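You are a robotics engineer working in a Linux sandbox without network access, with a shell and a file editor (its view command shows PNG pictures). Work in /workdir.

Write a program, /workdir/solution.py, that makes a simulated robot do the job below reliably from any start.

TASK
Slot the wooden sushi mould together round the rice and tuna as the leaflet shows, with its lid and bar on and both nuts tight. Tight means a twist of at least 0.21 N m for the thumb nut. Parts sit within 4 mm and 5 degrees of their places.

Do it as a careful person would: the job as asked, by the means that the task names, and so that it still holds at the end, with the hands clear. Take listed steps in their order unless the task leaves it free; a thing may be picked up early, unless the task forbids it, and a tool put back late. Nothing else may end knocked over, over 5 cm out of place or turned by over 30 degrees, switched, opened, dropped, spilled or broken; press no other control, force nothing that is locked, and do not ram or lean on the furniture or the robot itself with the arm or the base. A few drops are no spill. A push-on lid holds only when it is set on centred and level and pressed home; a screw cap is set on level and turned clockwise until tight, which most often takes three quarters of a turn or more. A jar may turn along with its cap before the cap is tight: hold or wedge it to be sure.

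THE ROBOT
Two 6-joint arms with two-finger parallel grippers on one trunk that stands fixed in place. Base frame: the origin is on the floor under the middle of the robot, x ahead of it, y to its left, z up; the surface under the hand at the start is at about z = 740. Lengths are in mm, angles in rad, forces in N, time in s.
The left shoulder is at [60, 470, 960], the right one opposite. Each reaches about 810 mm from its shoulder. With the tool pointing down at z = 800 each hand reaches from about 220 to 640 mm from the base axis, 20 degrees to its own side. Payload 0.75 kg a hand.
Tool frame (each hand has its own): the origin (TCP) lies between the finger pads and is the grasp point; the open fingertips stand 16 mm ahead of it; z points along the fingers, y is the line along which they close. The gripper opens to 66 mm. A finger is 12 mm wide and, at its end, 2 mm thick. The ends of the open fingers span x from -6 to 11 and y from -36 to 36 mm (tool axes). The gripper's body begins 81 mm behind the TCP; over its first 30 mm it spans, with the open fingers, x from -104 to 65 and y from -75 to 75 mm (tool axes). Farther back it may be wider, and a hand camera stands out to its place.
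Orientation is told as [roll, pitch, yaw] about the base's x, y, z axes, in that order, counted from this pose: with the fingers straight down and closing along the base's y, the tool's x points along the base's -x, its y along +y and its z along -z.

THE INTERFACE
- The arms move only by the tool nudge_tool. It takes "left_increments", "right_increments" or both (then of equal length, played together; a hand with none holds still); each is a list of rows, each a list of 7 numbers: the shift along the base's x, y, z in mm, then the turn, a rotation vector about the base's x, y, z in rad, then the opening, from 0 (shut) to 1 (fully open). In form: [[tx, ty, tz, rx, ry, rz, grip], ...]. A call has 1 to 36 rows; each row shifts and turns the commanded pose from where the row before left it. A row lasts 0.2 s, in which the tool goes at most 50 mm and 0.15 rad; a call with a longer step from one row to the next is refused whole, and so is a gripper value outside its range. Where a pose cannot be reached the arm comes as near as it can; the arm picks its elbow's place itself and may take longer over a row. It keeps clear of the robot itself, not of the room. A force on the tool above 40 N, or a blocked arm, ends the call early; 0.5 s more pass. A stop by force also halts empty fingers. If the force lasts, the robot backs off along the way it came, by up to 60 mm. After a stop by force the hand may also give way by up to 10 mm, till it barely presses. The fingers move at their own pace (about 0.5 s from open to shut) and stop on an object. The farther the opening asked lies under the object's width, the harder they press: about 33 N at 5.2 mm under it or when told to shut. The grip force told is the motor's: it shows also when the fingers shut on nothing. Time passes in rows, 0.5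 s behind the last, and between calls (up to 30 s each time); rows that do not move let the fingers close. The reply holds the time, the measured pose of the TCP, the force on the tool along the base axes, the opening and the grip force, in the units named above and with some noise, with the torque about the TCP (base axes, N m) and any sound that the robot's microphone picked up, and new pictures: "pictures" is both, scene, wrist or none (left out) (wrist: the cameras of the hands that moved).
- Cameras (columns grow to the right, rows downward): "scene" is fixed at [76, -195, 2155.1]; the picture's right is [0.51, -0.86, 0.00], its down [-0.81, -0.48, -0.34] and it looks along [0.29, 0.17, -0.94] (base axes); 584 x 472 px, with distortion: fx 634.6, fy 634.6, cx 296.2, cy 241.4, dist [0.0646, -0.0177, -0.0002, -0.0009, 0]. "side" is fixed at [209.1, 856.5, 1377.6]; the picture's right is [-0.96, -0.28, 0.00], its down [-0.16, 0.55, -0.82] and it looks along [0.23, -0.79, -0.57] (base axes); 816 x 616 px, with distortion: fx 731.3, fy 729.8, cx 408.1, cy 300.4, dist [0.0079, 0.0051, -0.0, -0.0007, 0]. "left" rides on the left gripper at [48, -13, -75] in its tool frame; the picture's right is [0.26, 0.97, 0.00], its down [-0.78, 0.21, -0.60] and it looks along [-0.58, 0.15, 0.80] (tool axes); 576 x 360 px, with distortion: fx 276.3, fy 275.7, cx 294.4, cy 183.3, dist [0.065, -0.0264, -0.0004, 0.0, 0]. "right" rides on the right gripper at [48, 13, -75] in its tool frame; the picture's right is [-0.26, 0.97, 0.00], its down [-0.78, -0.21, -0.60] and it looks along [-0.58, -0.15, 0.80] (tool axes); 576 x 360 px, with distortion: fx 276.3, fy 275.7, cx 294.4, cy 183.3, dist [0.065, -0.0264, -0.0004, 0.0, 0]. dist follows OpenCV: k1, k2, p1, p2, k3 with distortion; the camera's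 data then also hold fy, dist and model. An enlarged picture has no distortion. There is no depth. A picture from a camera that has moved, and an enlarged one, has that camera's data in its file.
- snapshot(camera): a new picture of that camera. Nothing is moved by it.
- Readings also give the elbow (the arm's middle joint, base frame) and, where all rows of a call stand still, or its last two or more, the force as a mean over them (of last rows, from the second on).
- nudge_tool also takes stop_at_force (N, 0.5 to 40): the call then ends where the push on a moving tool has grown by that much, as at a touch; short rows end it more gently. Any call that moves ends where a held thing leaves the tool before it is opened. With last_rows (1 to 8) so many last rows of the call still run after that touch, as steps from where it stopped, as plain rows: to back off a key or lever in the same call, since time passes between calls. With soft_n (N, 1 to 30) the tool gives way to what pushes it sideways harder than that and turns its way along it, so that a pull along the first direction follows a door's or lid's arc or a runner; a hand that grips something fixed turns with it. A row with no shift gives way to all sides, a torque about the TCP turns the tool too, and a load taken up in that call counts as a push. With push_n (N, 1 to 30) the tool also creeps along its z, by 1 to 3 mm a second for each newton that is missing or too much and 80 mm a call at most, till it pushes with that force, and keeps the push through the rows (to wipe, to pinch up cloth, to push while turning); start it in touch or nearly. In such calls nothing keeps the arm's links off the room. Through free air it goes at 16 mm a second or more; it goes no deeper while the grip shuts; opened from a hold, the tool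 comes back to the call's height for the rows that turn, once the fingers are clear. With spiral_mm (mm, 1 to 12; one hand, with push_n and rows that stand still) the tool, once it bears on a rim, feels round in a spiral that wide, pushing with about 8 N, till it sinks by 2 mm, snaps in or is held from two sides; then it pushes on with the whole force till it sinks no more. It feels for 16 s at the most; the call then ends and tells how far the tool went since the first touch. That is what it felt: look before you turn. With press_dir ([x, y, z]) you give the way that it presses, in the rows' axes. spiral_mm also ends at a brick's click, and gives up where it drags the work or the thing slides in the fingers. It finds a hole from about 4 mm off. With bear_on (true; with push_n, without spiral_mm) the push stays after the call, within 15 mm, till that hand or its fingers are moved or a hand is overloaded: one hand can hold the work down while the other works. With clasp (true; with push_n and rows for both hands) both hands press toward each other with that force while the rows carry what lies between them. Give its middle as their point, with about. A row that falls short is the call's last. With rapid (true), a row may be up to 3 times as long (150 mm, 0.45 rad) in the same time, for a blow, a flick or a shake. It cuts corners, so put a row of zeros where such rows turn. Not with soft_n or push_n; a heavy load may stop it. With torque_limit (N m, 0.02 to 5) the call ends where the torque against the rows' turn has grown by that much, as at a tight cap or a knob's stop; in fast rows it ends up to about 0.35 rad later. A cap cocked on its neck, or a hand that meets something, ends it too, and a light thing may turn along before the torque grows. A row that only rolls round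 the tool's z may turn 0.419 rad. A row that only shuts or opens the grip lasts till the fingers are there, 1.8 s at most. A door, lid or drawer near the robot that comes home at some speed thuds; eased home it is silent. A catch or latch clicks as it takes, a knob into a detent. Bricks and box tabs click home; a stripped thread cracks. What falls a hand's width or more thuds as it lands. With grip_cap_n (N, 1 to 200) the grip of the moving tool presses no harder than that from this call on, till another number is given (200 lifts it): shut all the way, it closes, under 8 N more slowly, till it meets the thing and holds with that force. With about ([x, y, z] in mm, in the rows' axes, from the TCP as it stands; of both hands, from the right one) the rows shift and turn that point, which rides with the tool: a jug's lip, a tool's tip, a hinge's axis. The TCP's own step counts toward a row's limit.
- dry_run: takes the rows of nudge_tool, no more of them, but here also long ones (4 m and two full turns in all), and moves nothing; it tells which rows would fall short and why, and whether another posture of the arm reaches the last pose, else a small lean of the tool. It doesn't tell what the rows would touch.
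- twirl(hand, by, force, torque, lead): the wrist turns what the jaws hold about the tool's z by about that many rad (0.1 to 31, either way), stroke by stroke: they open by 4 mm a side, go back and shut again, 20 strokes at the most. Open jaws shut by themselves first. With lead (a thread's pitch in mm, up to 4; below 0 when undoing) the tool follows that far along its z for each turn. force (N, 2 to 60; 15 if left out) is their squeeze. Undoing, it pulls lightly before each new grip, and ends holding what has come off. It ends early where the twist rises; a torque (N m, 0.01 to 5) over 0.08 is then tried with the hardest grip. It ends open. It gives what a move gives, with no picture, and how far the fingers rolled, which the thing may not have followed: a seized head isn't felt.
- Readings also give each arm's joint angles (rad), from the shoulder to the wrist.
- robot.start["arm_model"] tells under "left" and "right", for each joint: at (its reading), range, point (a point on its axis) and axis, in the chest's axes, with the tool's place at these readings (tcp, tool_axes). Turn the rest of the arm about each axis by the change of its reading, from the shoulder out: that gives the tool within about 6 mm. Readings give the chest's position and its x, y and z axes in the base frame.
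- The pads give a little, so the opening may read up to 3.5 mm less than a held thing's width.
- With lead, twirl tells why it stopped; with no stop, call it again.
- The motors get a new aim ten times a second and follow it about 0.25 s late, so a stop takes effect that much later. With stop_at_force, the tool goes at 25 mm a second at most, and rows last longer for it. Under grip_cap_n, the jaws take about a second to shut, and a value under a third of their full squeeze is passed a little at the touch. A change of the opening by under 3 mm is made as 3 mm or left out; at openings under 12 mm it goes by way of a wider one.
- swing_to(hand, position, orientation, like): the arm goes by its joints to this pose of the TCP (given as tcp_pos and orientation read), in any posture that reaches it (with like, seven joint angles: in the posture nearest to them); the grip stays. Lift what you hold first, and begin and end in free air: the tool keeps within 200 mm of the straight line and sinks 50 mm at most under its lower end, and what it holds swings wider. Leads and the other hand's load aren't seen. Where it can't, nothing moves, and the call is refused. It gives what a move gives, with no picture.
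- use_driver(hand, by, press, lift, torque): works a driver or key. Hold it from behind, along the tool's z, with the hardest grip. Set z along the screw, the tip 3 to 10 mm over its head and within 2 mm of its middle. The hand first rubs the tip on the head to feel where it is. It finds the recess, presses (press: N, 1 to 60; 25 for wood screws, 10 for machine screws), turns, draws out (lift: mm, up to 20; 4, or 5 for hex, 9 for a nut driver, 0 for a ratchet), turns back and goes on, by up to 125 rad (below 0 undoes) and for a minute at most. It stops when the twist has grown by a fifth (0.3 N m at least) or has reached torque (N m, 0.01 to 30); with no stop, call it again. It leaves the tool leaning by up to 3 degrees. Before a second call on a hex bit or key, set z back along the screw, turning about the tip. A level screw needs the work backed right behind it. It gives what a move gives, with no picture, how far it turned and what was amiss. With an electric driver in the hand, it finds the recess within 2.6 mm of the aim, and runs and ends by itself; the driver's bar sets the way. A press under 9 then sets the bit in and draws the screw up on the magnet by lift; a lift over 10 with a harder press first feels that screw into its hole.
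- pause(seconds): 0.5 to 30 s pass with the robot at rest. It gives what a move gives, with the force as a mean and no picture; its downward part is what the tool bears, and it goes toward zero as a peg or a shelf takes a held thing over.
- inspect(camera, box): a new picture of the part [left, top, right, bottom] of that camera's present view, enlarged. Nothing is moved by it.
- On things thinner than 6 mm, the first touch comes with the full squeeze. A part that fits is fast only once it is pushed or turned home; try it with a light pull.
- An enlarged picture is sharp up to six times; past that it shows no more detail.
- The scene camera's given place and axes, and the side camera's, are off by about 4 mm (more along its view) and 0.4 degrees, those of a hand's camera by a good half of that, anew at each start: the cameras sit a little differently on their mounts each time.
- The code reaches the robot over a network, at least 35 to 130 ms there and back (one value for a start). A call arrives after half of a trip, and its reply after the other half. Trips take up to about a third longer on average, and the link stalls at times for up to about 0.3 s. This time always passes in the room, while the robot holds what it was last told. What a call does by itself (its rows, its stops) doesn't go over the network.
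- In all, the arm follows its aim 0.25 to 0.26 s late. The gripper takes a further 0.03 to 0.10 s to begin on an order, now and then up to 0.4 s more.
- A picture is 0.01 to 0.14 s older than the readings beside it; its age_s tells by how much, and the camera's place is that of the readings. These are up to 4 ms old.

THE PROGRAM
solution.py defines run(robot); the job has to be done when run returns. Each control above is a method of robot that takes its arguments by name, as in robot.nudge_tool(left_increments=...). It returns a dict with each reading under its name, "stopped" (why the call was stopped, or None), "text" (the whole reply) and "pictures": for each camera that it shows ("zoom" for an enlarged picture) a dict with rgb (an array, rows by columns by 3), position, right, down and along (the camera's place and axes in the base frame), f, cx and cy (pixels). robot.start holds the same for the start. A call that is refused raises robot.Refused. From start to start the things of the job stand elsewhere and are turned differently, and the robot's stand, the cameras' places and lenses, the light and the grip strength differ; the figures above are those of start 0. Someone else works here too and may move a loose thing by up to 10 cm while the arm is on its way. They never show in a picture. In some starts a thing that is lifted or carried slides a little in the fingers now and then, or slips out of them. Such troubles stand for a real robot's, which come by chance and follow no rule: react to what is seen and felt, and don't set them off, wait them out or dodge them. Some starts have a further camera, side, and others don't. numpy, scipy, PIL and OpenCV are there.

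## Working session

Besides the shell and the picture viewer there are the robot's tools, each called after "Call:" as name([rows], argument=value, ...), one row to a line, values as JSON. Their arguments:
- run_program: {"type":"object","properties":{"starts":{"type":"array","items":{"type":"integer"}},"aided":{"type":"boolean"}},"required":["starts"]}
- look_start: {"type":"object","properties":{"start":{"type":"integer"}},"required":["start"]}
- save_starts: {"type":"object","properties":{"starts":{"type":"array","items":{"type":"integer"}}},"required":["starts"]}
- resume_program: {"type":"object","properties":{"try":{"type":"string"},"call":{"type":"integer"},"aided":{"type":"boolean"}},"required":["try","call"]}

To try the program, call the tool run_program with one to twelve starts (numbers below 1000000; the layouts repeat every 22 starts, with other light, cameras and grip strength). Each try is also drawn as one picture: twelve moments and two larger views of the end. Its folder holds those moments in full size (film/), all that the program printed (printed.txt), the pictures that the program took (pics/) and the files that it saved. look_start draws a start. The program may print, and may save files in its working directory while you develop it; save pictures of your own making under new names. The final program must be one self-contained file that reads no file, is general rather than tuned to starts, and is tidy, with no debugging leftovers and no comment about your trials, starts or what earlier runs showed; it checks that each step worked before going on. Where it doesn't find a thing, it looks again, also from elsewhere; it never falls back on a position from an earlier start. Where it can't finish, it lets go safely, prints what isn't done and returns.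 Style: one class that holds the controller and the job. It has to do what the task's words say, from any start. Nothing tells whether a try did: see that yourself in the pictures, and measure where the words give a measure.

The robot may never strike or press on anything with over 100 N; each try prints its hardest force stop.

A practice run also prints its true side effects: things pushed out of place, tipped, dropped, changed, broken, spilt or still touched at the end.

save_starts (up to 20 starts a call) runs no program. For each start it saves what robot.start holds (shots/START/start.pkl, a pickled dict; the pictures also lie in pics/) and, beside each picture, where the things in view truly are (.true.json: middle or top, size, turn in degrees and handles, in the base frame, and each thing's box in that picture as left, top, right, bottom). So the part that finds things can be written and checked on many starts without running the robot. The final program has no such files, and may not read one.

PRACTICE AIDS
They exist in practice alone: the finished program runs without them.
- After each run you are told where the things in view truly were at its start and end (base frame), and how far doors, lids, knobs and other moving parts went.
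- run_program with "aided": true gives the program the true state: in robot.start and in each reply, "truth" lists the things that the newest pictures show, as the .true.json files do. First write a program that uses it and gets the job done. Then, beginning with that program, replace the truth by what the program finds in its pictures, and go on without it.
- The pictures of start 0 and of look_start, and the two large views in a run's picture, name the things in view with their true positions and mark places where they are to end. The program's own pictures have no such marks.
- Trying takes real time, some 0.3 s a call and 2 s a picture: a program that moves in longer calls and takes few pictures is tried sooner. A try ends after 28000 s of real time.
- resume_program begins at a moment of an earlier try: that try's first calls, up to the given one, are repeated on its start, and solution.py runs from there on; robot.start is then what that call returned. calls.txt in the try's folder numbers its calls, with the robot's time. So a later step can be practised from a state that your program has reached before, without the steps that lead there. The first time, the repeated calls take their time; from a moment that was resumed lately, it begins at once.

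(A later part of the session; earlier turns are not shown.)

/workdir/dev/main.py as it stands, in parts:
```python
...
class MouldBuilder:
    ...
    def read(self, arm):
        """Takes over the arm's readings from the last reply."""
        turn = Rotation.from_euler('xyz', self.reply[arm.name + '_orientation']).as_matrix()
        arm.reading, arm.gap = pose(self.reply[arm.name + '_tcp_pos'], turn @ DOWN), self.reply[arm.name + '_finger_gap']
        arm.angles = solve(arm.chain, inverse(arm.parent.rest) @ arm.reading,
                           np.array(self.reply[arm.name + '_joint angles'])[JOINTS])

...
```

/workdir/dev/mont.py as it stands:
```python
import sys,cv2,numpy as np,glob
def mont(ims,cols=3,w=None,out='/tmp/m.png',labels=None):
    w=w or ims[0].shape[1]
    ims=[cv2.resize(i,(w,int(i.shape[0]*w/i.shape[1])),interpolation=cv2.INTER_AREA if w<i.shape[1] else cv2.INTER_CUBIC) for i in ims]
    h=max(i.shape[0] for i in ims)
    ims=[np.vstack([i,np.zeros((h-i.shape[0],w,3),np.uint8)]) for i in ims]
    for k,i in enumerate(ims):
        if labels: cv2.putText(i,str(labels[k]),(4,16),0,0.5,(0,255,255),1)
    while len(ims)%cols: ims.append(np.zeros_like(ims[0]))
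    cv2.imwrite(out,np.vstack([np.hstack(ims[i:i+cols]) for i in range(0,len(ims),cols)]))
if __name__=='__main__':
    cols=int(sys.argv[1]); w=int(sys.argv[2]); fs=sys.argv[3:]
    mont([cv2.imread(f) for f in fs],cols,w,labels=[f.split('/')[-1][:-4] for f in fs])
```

```bash
cd /workdir; df -h /workdir /tmp; ls -la /tmp | head -50
```

```text
Filesystem      Size  Used Avail Use% Mounted on
/dev/vda        252G  3.7G   78G   5% /
/dev/vda        252G  3.7G   78G   5% /
total 20520
drwxrwxrwt  6 root  root     4096 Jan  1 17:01 .
drwxr-xr-x 22 root  root     4096 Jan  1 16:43 ..
-rw-r--r--  1 agent agent   43542 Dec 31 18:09 D0.pkl
-rw-r--r--  1 agent agent   43542 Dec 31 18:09 D11.pkl
-rw-r--r--  1 agent agent   43542 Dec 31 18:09 D5.pkl
-rw-r--r--  1 agent agent   43542 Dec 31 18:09 D7.pkl
-rw-r--r--  1 agent agent 3163301 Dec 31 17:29 a.png
-rw-r--r--  1 agent agent 2708326 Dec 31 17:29 b.png
drwx------  3 agent agent    4096 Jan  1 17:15 bash_jobs.1000
drwxrwx--x  2   643   643    4096 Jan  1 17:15 bash_tool_ea5011db-577c-47c3-aaec-bca12767f412
-rw-r--r--  1 agent agent 2711910 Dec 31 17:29 c.png
-rw-r--r--  1 agent agent     294 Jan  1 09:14 e.py
drwxr-xr-x  3   643   643    4096 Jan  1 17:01 line_io_timeout_responses
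-rw-r--r--  1 agent agent  885052 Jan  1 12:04 m.png
-rw-r--r--  1 agent agent 1771222 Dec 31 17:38 m1.png
-rw-r--r--  1 agent agent 1596867 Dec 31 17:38 m2.png
-rw-r--r--  1 agent agent  804394 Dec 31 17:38 m3.png
drwxr-xr-x  2 agent agent    4096 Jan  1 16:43 o
-rw-r--r--  1 agent agent    1039 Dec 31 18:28 r.py
-rw-r--r--  1 agent agent 3571358 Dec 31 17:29 s0.png
-rw-r--r--  1 agent agent 3552441 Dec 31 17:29 s1.png
-rw-r--r--  1 agent agent     252 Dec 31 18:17 side.txt
-rw-r--r--  1 agent agent     407 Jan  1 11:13 t.py
-rw-r--r--  1 agent agent     988 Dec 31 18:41 t2.py
```

```bash
cd /workdir; cp dev/main.py dev/main_041_backup.py; cp dev/main.py /tmp/main_041_backup.py; sync; python -c "import ast;ast.parse(open('dev/main.py').read());print('ok')"; grep -c SHELF dev/main.py; sed -n 1,420p dev/main.py
```

```text
ok
2
import collections
import contextlib
import functools
import itertools

import cv2
import numpy as np
from scipy.linalg import block_diag
from scipy.optimize import linprog
from scipy.spatial.transform import Rotation

X, Y, Z = np.eye(3)
SIGNS = np.array(list(itertools.product((-1, 1), repeat=3)))


class Record:
    """A few named values."""

    def __init__(self, **values):
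        vars(self).update(values)


class Setback(Exception):
    """A step has not worked."""


# ------------------------------------------------------------------ poses (4 x 4, mm)

def pose(place=(0, 0, 0), turn=(0, 0, 0)):
    """The pose with this origin and this rotation vector or matrix."""
    out, turn = np.eye(4), np.array(turn, float)
    out[:3, :3] = turn if turn.ndim == 2 else cv2.Rodrigues(turn)[0]
    out[:3, 3] = place
    return out


def lifted(frame, rise):
    return pose(Z * rise) @ frame


def inverse(frame):
    return pose(-frame[:3, :3].T @ frame[:3, 3], frame[:3, :3].T)


def rotvec(matrix):
    return Rotation.from_matrix(matrix[:3, :3]).as_rotvec()


def offset(start, end):
    """Shift and turn from one pose to another, in the axes of the first."""
    step = inverse(start) @ end
    return np.r_[step[:3, 3], rotvec(step)]


def moved(frame, step):
    """The pose after a shift and turn in its own axes."""
    return frame @ pose(step[:3], step[3:])


def carried(frame):
    """The matrix that takes small steps of a parent to those of this child frame."""
    back = frame[:3, :3].T
    return np.block([[back, back @ np.cross(frame[:3, 3], np.eye(3))], [np.zeros((3, 3)), back]])


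def apply(frame, points):
    return np.asarray(points, float) @ frame[:3, :3].T + frame[:3, 3]


def norm(vectors):
    return np.linalg.norm(vectors, axis=-1)


def unit(vectors):
    return vectors / (norm(vectors)[..., None] + 1e-12)


def heading(vector):
    return np.arctan2(vector[1], vector[0])


def wrap(angle, period=2 * np.pi):
    return (angle + period / 2) % period - period / 2


def spread(shift, turn):
    """The covariance of a pose, from deviations in mm and degrees."""
    return np.diag(np.r_[np.ones(3) * shift, np.ones(3) * np.radians(turn)] ** 2)


def bent(start, end, bends, count):
    """Points along curves from start to end; each row of bends tells how one of them bulges near either end."""
    share = np.linspace(0, 1, count)[:, None]
    return start + share * (end - start) + np.c_[3 * share * (1 - share) ** 2, 3 * share ** 2 * (1 - share)] @ bends.reshape(-1, 2, 3)


def least(costs, scatter, random):
    """The numbers, within about this scatter of zero, that cost least; costs takes many rows of them at once."""
    middle = 0 * scatter
    for _ in range(6):
        tries = middle + scatter * random.standard_normal((120, len(scatter)))
        best = tries[np.argsort(costs(tries))[:15]]
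        middle, scatter = best.mean(0), best.std(0) + 3
    return best[0]


# ------------------------------------------------------------------ solids and their edges

SPACING = 2.5


def strung(start, end):
    """Evenly spaced points between two ends."""
    count = max(1, round(norm(end - start) / SPACING))
    return start + np.outer((np.arange(count) + 0.5) / count, end - start)


def wedge(corners, bevel=0.0):
    """A convex six-sided piece, from its corners in the order of SIGNS."""
    planes, edges = {}, []
    for axis, sign in itertools.product(range(3), (-1, 1)):
        face = corners[SIGNS[:, axis] == sign]
        normal = unit(np.cross(face[3] - face[0], face[2] - face[1]))
        normal *= np.sign(normal @ (face.mean(0) - corners.mean(0)))
        planes[axis, sign] = np.r_[normal, -normal @ face.mean(0)]
    for one, two in itertools.combinations(planes, 2):
        if one[0] != two[0]:
            start, end = corners[(SIGNS[:, one[0]] == one[1]) & (SIGNS[:, two[0]] == two[1])]
            trim = (bevel + 0.3) * unit(end - start)
            edges.append([[*point, *planes[one][:3], *planes[two][:3]] for point in strung(start + trim, end - trim)])
    return Record(planes=np.array(list(planes.values())), edges=edges, bevel=bevel, corners=corners, round=False)


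def block(length, width, bottom, top, x=0.0, y=0.0, bevel=0.0):
    return wedge((x, y, (bottom + top) / 2) + SIGNS * (length, width, top - bottom) / 2, bevel)


def rod(diameter, bottom, top, x=0.0, bevel=0.0):
    """An upright cylinder."""
    count = max(16, round(np.pi * diameter / SPACING))
    angles = np.arange(count) * 2 * np.pi / count
    radials = np.c_[np.cos(angles), np.sin(angles), np.zeros(count)]
    sides = np.c_[radials, -diameter / 2 * np.cos(np.pi / count) - x * radials[:, 0]]
    edges = [[[*(diameter / 2 * radial + (x, 0, height)), *end, *radial] for radial in arc]
             for height, end in ((bottom, -Z), (top, Z)) for arc in np.array_split(radials, 4)]
    return Record(planes=np.r_[sides, [[0, 0, -1, bottom], [0, 0, 1, -top]]], edges=edges, bevel=bevel,
                  corners=block(diameter, diameter, bottom, top, x).corners, round=True)


def clearance(model, points):
    """About how far each point lies outside the solid (below zero: inside)."""
    return np.min([(points @ piece.planes[:, :3].T + piece.planes[:, 3]).max(-1) for piece in model.pieces], 0)


def solid(pieces, holes=(), creased=True, rough=0.3):
    """A solid, with points along its edges and the normals of the two faces at each.

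    Of a solid that is not creased only the silhouette shows in pictures. Its true edges may lie
    as far from these as it is rough.
    """
    model = Record(pieces=pieces, creased=creased, rough=rough)
    edges = [(edge, piece.bevel, index >= len(pieces)) for index, piece in enumerate([*pieces, *holes])
             for edge in piece.edges]
    rows = np.array([[*row, bevel, bore, number] for number, (edge, bevel, bore) in enumerate(edges) for row in edge])
    points, first, second, bore = rows[:, :3], rows[:, 3:6], rows[:, 6:9], rows[:, 10] > 0
    probes = points + 0.2 * np.array([first - second, second - first, first + second])
    keep = (clearance(model, probes) > 0).all(0) | bore
    model.points, model.first, model.second = points[keep], first[keep], np.where(bore[:, None], -second, second)[keep]
    model.bevel, model.bore, model.edge = rows[keep, 9], bore[keep], rows[keep, 11].astype(int)
    corners = np.concatenate([piece.corners for piece in pieces])
    model.low, model.high = corners.min(0), corners.max(0)
    model.middle, model.size = (model.low + model.high) / 2, model.high - model.low
    model.box = model.middle + SIGNS * model.size / 2
    model.probes = np.concatenate([model.points[::max(3, len(model.points) // 300)],
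                                   *(piece.corners for piece in pieces if not piece.round)])
    grid = np.array(list(itertools.product(*map(np.linspace, model.low, model.high, (model.size / 5).clip(3, 10).astype(int)))))
    model.stuff = grid[clearance(model, grid) < 0.1]
    return model


def separation(one, two, frame):
    """About how far apart two solids are, up to 30 mm, given the second one's pose in the first."""
    least = 30.0
    if norm(apply(frame, two.middle) - one.middle) < (norm(one.size) + norm(two.size)) / 2 + least:
        for model, points in ((one, apply(frame, two.probes)), (two, apply(inverse(frame), one.probes))):
            points = points[(np.abs(points - model.middle) < model.size / 2 + least).all(1)]
            least = clearance(model, points).min(initial=least) if len(points) else least
    return least


def hides(model, eye, points, margin=0.0):
    """Which of the points the solid, grown by the margin, hides from the eye (all in its frame)."""
    hidden = np.zeros(len(points), bool)
    for piece in model.pieces:
        normals, levels = piece.planes[:, :3], piece.planes[:, 3] - margin + 0.3 * piece.bevel
        start, slope = points @ normals.T + levels, (eye - points) @ normals.T
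        share = -start / np.where(np.abs(slope) < 1e-9, 1e-9, slope)
        entering = slope <= -1e-9
        hidden |= np.where(entering, share, 0).max(1) < np.where(entering, 1, share).min(1).clip(max=1)
    return hidden


def tops(model, frame, points):
    """The height of the solid, which has this pose, over each point; zero beside it."""
    found, feet = np.zeros(len(points)), apply(inverse(frame), points[:, :2] @ (X, Y))
    for piece in model.pieces:
        slope = piece.planes[:, :3] @ frame[2, :3] + 1e-9
        heights = -(feet @ piece.planes[:, :3].T + piece.planes[:, 3]) / slope
        top = heights[:, slope > 0].min(1)
        found = np.maximum(found, top * (heights[:, slope < 0].max(1) < top))
    return found


def lie(frame):
    """The quarter turns about its length (0 to 3) in which a solid with this pose lies."""
    return round(np.arctan2(frame[2, 1], frame[2, 2]) / (np.pi / 2)) % 4


def leaning(frame):
    """By what angle a solid with this pose is off lying level on any of its sides."""
    return np.arccos(np.abs(frame[2, :3]).max().clip(max=1))


def level(model, place, turn, quarters=0):
    """The pose of a solid that lies level, with the middle of its underside at this place."""
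    frame = pose(turn=X * quarters * np.pi / 2) @ pose(-model.middle)
    return pose(place, Z * turn) @ lifted(frame, -apply(frame, model.box)[:, 2].min())


def outline(model, eye):
    """The edges that face the eye, as rows of a point, the edge's direction, its number and its roughness."""
    sight = unit(eye - model.points)
    facing = np.c_[(sight * model.first).sum(1), (sight * model.second).sum(1)]
    along, normal = unit(np.cross(model.first, model.second)), unit(model.first + model.second)
    grazing = unit(np.cross(along, sight))
    grazing *= np.sign((grazing * normal).sum(1))[:, None]
    rim = (facing.min(1) < 0.05) & ~model.bore
    normal = np.where(rim[:, None], grazing, normal)
    points = model.points + model.bevel[:, None] * (normal - model.first - model.second)
    keep = (np.where(model.bore, facing[:, 0], facing.max(1)) > 0.05) & (rim | model.creased)
    parts = [np.c_[points, along, model.edge, normal][keep]]
    for piece in model.pieces:
        middle, half = piece.corners.mean(0), np.ptp(piece.corners, axis=0) / 2
        away = norm((eye - middle)[:2])
        for side in (-1, 1) if piece.round and away > 1.2 * half[0] else ():
            radial = pose(turn=Z * (heading(eye - middle) + side * np.arccos(half[0] / away)))[:3, 0]
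            flank, reach = middle + half[0] * radial, Z * (half[2] - piece.bevel - 0.5)
            number = model.edge.max() + len(parts)
            parts.append([[*point, *Z, number, *radial] for point in strung(flank - reach, flank + reach)])
    rows = np.concatenate(parts)
    rows = rows[~hides(model, eye, rows[:, :3] + 0.3 * rows[:, 7:], -0.1), :7]
    return np.c_[rows, np.full(len(rows), model.rough)]


# ------------------------------------------------------------------ finding a solid's edges in a picture

def picture_frame(picture):
    axes = np.c_[picture['right'], picture['down'], picture['along']]
    return pose(picture['position'], Rotation.from_matrix(axes).as_matrix())


def make_view(picture):
    """An undistorted picture as log brightness and two colour differences, so that edges count by contrast."""
    mixing = np.array([[0.58, 0.58, 0.58], [1.2, -1.2, 0], [0.7, 0.7, -1.4]], np.float32)
    image = cv2.GaussianBlur(np.log(picture['rgb'].astype(np.float32) + 25) @ mixing.T, (0, 0), 0.9)
    return Record(rgb=picture['rgb'], image=image, frame=picture_frame(picture), f=picture['f'],
                  centre=np.array([picture['cx'], picture['cy']]), size=np.array(image.shape[1::-1]))


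def project(view, points):
    """Pixels of points given in the camera's frame."""
    return view.f * points[..., :2] / np.maximum(points[..., 2:], 1e-3) + view.centre


def in_picture(view, points, border=3):
    pixels = project(view, points)
    return (points[..., 2] > 20) & ((pixels > border) & (pixels < view.size - 1 - border)).all(-1)


def sample(image, pixels):
    flat = pixels.astype(np.float32).reshape(len(pixels), -1, 2)
    values = cv2.remap(image, flat[..., 0], flat[..., 1], cv2.INTER_LINEAR, borderMode=cv2.BORDER_REPLICATE)
    return values.reshape(pixels.shape[:-1] + image.shape[2:])


def crossings(view, frame, edges):
    """Pixels of edge points, a stride across the edge at each, and the strides that a step of the solid moves it."""
    points, along = edges[:, :3], edges[:, 3:6]
    seen = apply(frame, points)
    pixels = project(view, seen)
    across = unit(project(view, apply(frame, points + 0.1 * along)) - pixels)[:, ::-1] * (-1, 1)
    slope = np.c_[across * view.f, -((pixels - view.centre) * across).sum(1)] / seen[:, 2:] @ frame[:3, :3]
    stride = (edges[:, 7:] * view.f / seen[:, 2:]).clip(1)
    return pixels, across * stride, np.c_[slope, np.cross(points, slope)] / stride


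def edge_strengths(view, pixels, across, steps):
    """How clearly (0 to 1) an edge of the expected direction lies at each step across."""
    lines = pixels[:, None] + steps[None, :, None] * across[:, None]
    aside = across[:, None, ::-1] * (-2.5, 2.5)
    one, two, three = (np.gradient(sample(view.image, lines + side * aside), 0.5, axis=1) for side in (-1, 0, 1))
    power = ((one + two + three) ** 2).sum(2)
    peak = (power > np.roll(power, 1, 1)) & (power >= np.roll(power, -1, 1))
    peak[:, [0, -1]] = False
    agreed = np.maximum((one * three).sum(2), 0)
    rival = cv2.dilate(agreed, np.ones((1, 21)))
    return peak * agreed / (agreed + 0.025 ** 2 + 0.1 * rival)


def fit_edges(view, frames, edges, doubt, random):
    """Fits the poses of solids in the camera's frame, given guesses and their joint covariance.

    Many guesses climb to ever sharper edges at once, and the best is refined. The result tells the
    poses, their covariance, and for each solid the share of its edges that the picture bears out.
    """
    guesses, firmness = frames, np.linalg.inv(doubt)
    owner = np.concatenate([np.full(len(each), index) for index, each in enumerate(edges)])
    fellows = np.concatenate([np.bincount(number)[number] for number in (each[:, 6].astype(int) for each in edges)])
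    rough = np.concatenate([each[:, 7] * view.f / apply(frame, each[:, :3])[:, 2] for frame, each in zip(frames, edges)])
    noise, share = 0.6 ** 2 + fellows * rough.clip(0.3, 1) ** 2, 1 / np.sqrt(fellows)
    rows, blur = np.arange(len(owner)), 100.0
    for scatter in (1.0, 0.3, 0.0):
        pixels, across, jacobians = zip(*(crossings(view, frame, each) for frame, each in zip(frames, edges)))
        pixels, across, jacobian = np.concatenate(pixels), np.concatenate(across), block_diag(*jacobians)
        blur = min(blur / 4, np.percentile(np.sqrt(((jacobian @ doubt) * jacobian).sum(1)), 90))
        reach = round(3 * blur) + 4
        steps = np.arange(-reach, reach + 0.1, 0.5)
        strength = edge_strengths(view, pixels, across, steps)
        home = np.concatenate([offset(frame, guess) for frame, guess in zip(frames, guesses)])
        count = int(min(15 * blur ** 2, 400)) if scatter and blur > 0.8 else 1
        tries = scatter * random.standard_normal((count, len(home))) @ np.linalg.cholesky(doubt).T
        tries[0] = 0
        gain = np.linalg.inv(0.6 * (jacobian.T / noise) @ jacobian + firmness)
        for width in [each for each in (8.0, 4.0, 2.0) if each < blur] + [1.2, 0.8]:
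            kernel = np.exp(-0.5 * ((steps[:, None] - steps) / width) ** 2)
            mass = strength @ kernel
            pull = ((strength * steps) @ kernel - mass * steps) / (mass + 0.25) / noise[:, None]
            for _ in range(5):
                index = (2 * (tries @ jacobian.T + reach) + 0.5).astype(int).clip(0, len(steps) - 1)
                tries += (pull[rows, index] @ jacobian - (tries - home) @ firmness) @ gain
        found = mass[rows, index].clip(max=1)
        best = np.argmax(found @ share - 0.25 * (((tries - home) @ firmness) * (tries - home)).sum(1))
        frames = [moved(frame, step) for frame, step in zip(frames, tries[best].reshape(-1, 6))]
    found = found[best]
    return Record(frames=frames, support=np.bincount(owner, found * share) / np.bincount(owner, share),
                  doubt=np.linalg.inv((jacobian.T * (found / (found + 0.25) / noise)) @ jacobian + firmness),
                  found=found, pixels=pixels)


# ------------------------------------------------------------------ finding a solid anywhere on the table

TABLE, CELL = 740.0, 2.0
GRID = np.stack(np.meshgrid(np.arange(170, 800, CELL), np.arange(-650, 650, CELL)), -1)


def from_above(view, frame, image, height):
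    """A picture's values over the cells of the table, for what lies at this height; zero outside it."""
    points = apply(inverse(frame), np.dstack([GRID, np.full(GRID.shape[:2], TABLE + height)]))
    return (sample(image.astype(np.float32), project(view, points)).T * in_picture(view, points, 0).T).T


def over(cells, points):
    """The values of a map of the table under these points."""
    return sample(cells, (points[..., :2] - GRID[0, 0]) / CELL)


def widened(relief, reach):
    """A map of heights with all on it grown by so many mm."""
    return cv2.dilate(relief, cv2.getStructuringElement(cv2.MORPH_ELLIPSE, (2 * round(reach / CELL) + 1,) * 2))


def settle(model, places, turns, relief, random):
    """The poses in which a solid comes to rest on a map of heights, from these turns with its middle over these places."""
    def heights(matrices):
        points = (np.r_[model.probes[::2], model.stuff] - model.middle) @ matrices.transpose(0, 2, 1)
        return (over(relief, points + places[:, None]) - points[..., 2]).max(1)

    lowest = heights(turns)
    for size in np.geomspace(0.15, 0.005, 50):
        tries = Rotation.from_rotvec(size * random.standard_normal(places.shape) * (1, 1, 0)).as_matrix() @ turns
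        reached = heights(tries)
        turns, lowest = np.where((reached < lowest)[:, None, None], tries, turns), np.minimum(reached, lowest)
    return np.array([pose((*place[:2], height), turn) for place, height, turn in zip(places, lowest, turns)]) @ pose(-model.middle)


def likeness(view, frame, free, colour):
    """How much (0 to 1) each pixel has this colour, which is told against that of the table in the free pixels."""
    cells = from_above(view, frame, view.image, 0)[(from_above(view, frame, free, 0) > 0.9) & (GRID[..., 0] < 700)]
    if len(cells) < 100:
        return 0 * free
    table = np.median(cells[cells[:, 2] >= np.percentile(cells[:, 2], 90) - 0.25], 0)
    leeway = np.array([0.2, 0.025, 0.06]) + 0.2 * np.abs(colour)
    return 1 / (1 + (((view.image - table - colour) / leeway) ** 2).mean(2)) ** 2


def blots(cells, length, width, rounded):
    """Where the map is high inside an outline of this size and low round it, as (score, x, y, turn), best first."""
    half = np.hypot(length, width) / 2 + 10
    x, y = np.meshgrid(*[np.arange(-(half // CELL), half // CELL + 1) * CELL] * 2)
    turns = np.linspace(0, np.pi, 1 if rounded else int(np.clip(2 * length / min(width, 20), 12, 60)), endpoint=False)
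    scores = []
    for turn in turns:
        along, across = x * np.cos(turn) + y * np.sin(turn), y * np.cos(turn) - x * np.sin(turn)
        ends, flanks = (np.hypot(x, y) - length / 2,) * 2 if rounded else (abs(along) - length / 2, abs(across) - width / 2)
        outside = np.maximum(ends, flanks)
        rim = (outside > 1) & (outside < 9)
        inner, *outer = (mask / mask.sum() for mask in (outside < -1, rim & (ends >= flanks), rim & (flanks >= ends)))
        scores.append(cv2.filter2D(cells, -1, inner - 0.3 * outer[0] - 0.5 * outer[1], borderType=cv2.BORDER_CONSTANT))
    best, turn, found = np.max(scores, 0).ravel(), turns[np.argmax(scores, 0)].ravel(), []
    places = GRID.reshape(-1, 2) @ (1, 1j)
    while len(found) < 3 and best.max() > 0.05:
        index = best.argmax()
        found.append((best[index], places[index].real, places[index].imag, turn[index]))
        away = (places - places[index]) * np.exp(-1j * turn[index])
        best[(abs(away.real) < length / 2 + 8) & (abs(away.imag) < width / 2 + 12)] = 0
    return found


# ------------------------------------------------------------------ the parts (origin under the middle, x lengthwise)
```

```bash
cd /workdir; cat dev/tools.py; cat dev/ed.py; ls runs | tail -40; ls runs/036_start40 runs/041_start42 2>&1 | head -30
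```

```text
import sys; sys.path.insert(0,'/workdir/dev')
from main import *
import main
from mont import mont
import pickle,time,os,io,traceback
np.set_printoptions(precision=1,suppress=True,linewidth=200)
KIND={'mould base':'base','rice bar':'rice','tuna slice':'tuna','long wall':'long wall','end wall':'end wall','mould lid':'lid','clamp bar':'bar','thumb nut':'nut','black cutting board':'board'}
def truepose(t):
    k=KIND[t['name']]; yaw=np.radians(t['yaw'])
    if k=='board' and np.sin(yaw)>0: yaw+=np.pi
    T=pose(t['centre'],[0,0,yaw])@pose(-MODELS[k].middle)
    if k=='board': T[2,3]=740
    return T
def dots(im,px,cols,k):
    for u,c in zip((px+.5)*k-.5,cols):
        if abs(u).max()<1e4: cv2.circle(im,(int(u[0]*16),int(u[1]*16)),int(11*k),c,-1,cv2.LINE_AA,4)
def canvas(v,k=1.5): return cv2.resize(v.rgb[:,:,::-1],None,fx=k,fy=k,interpolation=cv2.INTER_CUBIC)
def drawfit(im,v,edges,fit,k=1.5):
    dots(im,np.concatenate([project(v,apply(f,e[:,:3])) for f,e in zip(fit.frames,edges)]),[(0,255,0) if f>.35 else (255,0,255) for f in fit.found],k)
def deg(x): x=np.array(x,float); x[...,3:]*=57.3; return x
SHARED={**{('m',k):v for k,v in MODELS.items()},**{('q',k):v for k,v in SQUEEZED.items()},**{('s',i):v for i,v in enumerate(SEATS)}}
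class P(pickle.Pickler):
    ids={id(v):k for k,v in SHARED.items()}
    def persistent_id(self,o): return self.ids.get(id(o))
class U(pickle.Unpickler):
    def persistent_load(self,k): return SHARED[tuple(k)]
def load(f,robot=None,cls=None):
    d,extra=U(open(f,'rb')).load(); b=(cls or Logged).__new__(cls or Logged); d.pop('shifted',None); vars(b).update(d); b.robot=robot; b.im=None
    return b,extra
class Counting:
    def __init__(s,r): s.r=r; s.n=0; s.start=r.start; s.Refused=r.Refused
    def __getattr__(s,k):
        if k=='truth': return None
        def f(**kw):
            s.n+=1; r=getattr(s.r,k)(**kw)
            if r.get('truth'): s.truth=r['truth']
            return r
        return f
class Logged(MouldBuilder):
    n=0; im=None; quiet=False
    def log(self,*a):
        if self.quiet: return
        with open('log.txt','a') as f: print(f"[{self.reply.get('time',0):.0f}]",*[round(x,2) if isinstance(x,float) else x for x in a],file=f)
    def save(self,f,extra=None):
        os.makedirs(os.path.dirname(f),exist_ok=True)
        d={k:v for k,v in vars(self).items() if k not in('robot','im')}; d['reply']={k:v for k,v in self.reply.items() if k!='pictures'}
        P(open(f,'wb')).dump((d,extra))
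    def mark(self,name): self.flush(); self.save(f'state/{name}.pkl'); self.log('MARK',name,'call',self.robot.n)
    def flush(self):
        if self.im is not None:
            os.makedirs('fit',exist_ok=True); cv2.imwrite(f'fit/{self.n:03d}_{self.cam}.jpg',self.im); self.im=None; self.log('    pic',self.n,self.cam,*self.txt)
    def photograph(self,camera,points=None):
        self.flush(); v=super().photograph(camera,points); self.n+=1; self.im=canvas(v); self.cam=camera.name; self.txt=[]
        self.save(f'look/{self.n:03d}.pkl',(camera.name,{k:x for k,x in vars(v).items() if k!='image'})); return v
    def note(self,view,camera,parts,frames,edges,fit):
        if self.im is None: return
        drawfit(self.im,view,edges,fit); self.txt+=[f'{p.name[:3]}{s*100:.0f}/{len(e)}' for p,s,e in zip(parts,fit.support,edges)]+['|']
    def look(self,*a,**k):
        r=super().look(*a,**k); self.flush(); return r
    def reconsider(self,view,camera,part,doubt):
        T=self.where(part); self.nshift=0; r=super().reconsider(view,camera,part,doubt)
        if norm(offset(T,self.where(part))*np.repeat((1,50),3))>2: self.log('  SHIFTED',camera.name,part.name,deg(offset(T,self.where(part))))
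        return r
    def loosen(self,node,doubt): self.nshift=getattr(self,"nshift",0)+1; super().loosen(node,doubt)
    def sight(self,camera,part,*a,**k):
        r=super().sight(camera,part,*a,**k); self.txt+=[self.versus(part)]; self.flush(); return r
    def versus(self,part):
        T=getattr(self.robot,'truth',None) or []; B=[t for t in T if t['name']=='mould base']; c=apply(self.where(part),part.model.middle)
        P=sorted([t for t in T if KIND.get(t['name'])==part.name],key=lambda t:norm(c-t['centre']))
        if not P: return ''
        if B and part is not self.base: self.gauge=apply(self.where(self.base),self.base.model.middle)-B[0]['centre']
        return f"ERR{c-P[0]['centre']-getattr(self,'gauge',0)} yaw {np.degrees(wrap(heading(self.where(part)[:,0])-np.radians(P[0]['yaw']),np.pi)):.1f} tilt {np.degrees(np.arccos(min(1,self.where(part)[2,2]))):.1f}/{P[0]['tilt']}"
    def take(self,reply):
        super().take(reply); t=reply['text']
        if reply['stopped'] or 'out of reach' in t: self.log('STOP',reply['stopped'],[l for l in t.split('\n') if 'out of reach' in l], [a.gap for a in self.arms], [(a.held.name,self.where(a.held)[:3,3]) for a in self.arms if a.held])
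        for k in reply:
            if 'sound' in k or 'heard' in k: self.log('SOUND',reply[k])
    def kind(self,k): return [p for p in self.parts if p.name==k]
    def film(self,part,half=110):
        if not getattr(self,'side',None): return
        v=self.side; p=apply(inverse(v.frame),apply(self.where(part),part.model.middle)); u=project(v,p); h=half*v.f/p[2]
        box=np.clip([u[0]-h*1.32,u[1]-h,u[0]+h*1.32,u[1]+h],0,np.r_[v.size,v.size])
        try: im=self.robot.inspect(camera='side',box=[int(x) for x in box])['pictures']['zoom']['rgb']
        except Exception: return
        os.makedirs('side',exist_ok=True); cv2.imwrite(f"side/{self.reply['time']:04.0f}.jpg",im[:,:,::-1])
def begin(robot):
    b=Logged(Counting(robot))
    if 'side' in robot.start['pictures']: b.side=make_view(robot.start['pictures']['side']); b.side.image=b.side.rgb=None
    return b
def lookview(extra):
    v=extra[1]; return make_view(dict(rgb=v['rgb'],right=v['frame'][:3,0],down=v['frame'][:3,1],along=v['frame'][:3,2],position=v['frame'][:3,3],f=v['f'],cx=v['centre'][0],cy=v['centre'][1]))
def why(b,arm,hand,gap,obstacles):
    q=b.aim(arm,hand); names={id(v):k for k,v in MODELS.items()}; names.update({id(DECK):'deck',id(DESK):'desk'})
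    S=b.arm_solids(arm,q,fingers(round(gap),4.5))[:3]
    r=min((separation(m,o,inverse(f)@g)-4*(n!='fing'),n,names.get(id(o),'arm')) for n,(m,f) in zip(('fing','body','link'),S) for o,g in obstacles)
    return q.round(2).tolist(),round(r[0],1),r[1:]
def sub(f,a,b):
    f='/workdir/dev/'+f; s=open(f).read(); assert s.count(a)==1,(f,s.count(a),a); open(f,'w').write(s.replace(a,b))
def swap(f,start,end,new):
    f='/workdir/dev/'+f; s=open(f).read(); a=s.index(start); b=s.index(end,a+1) if end else len(s); open(f,'w').write(s[:a]+new+s[b:])
A='src/a_geometry.py';B='src/b_vision.py';C='src/c_models.py';D='src/d_estimate.py';M='src/e_motion.py';H='src/f_handle.py';J='src/g_job.py'
033_start35
033_start37
033_start38
033_start6
033_start9
034_start21
035_start17
035_start23
035_start24
035_start25
035_start26
035_start27
035_start28
035_start29
035_start30
035_start31
035_start36
035_start39
036_start40
036_start41
036_start42
036_start43
036_start44
036_start45
036_start46
036_start47
036_start48
036_start49
036_start50
036_start51
041_start102
041_start114
041_start116
041_start120
041_start124
041_start146
041_start149
041_start162
041_start168
041_start42
runs/036_start40:
fit
look
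side
state

runs/041_start42:
fit
look
side
```

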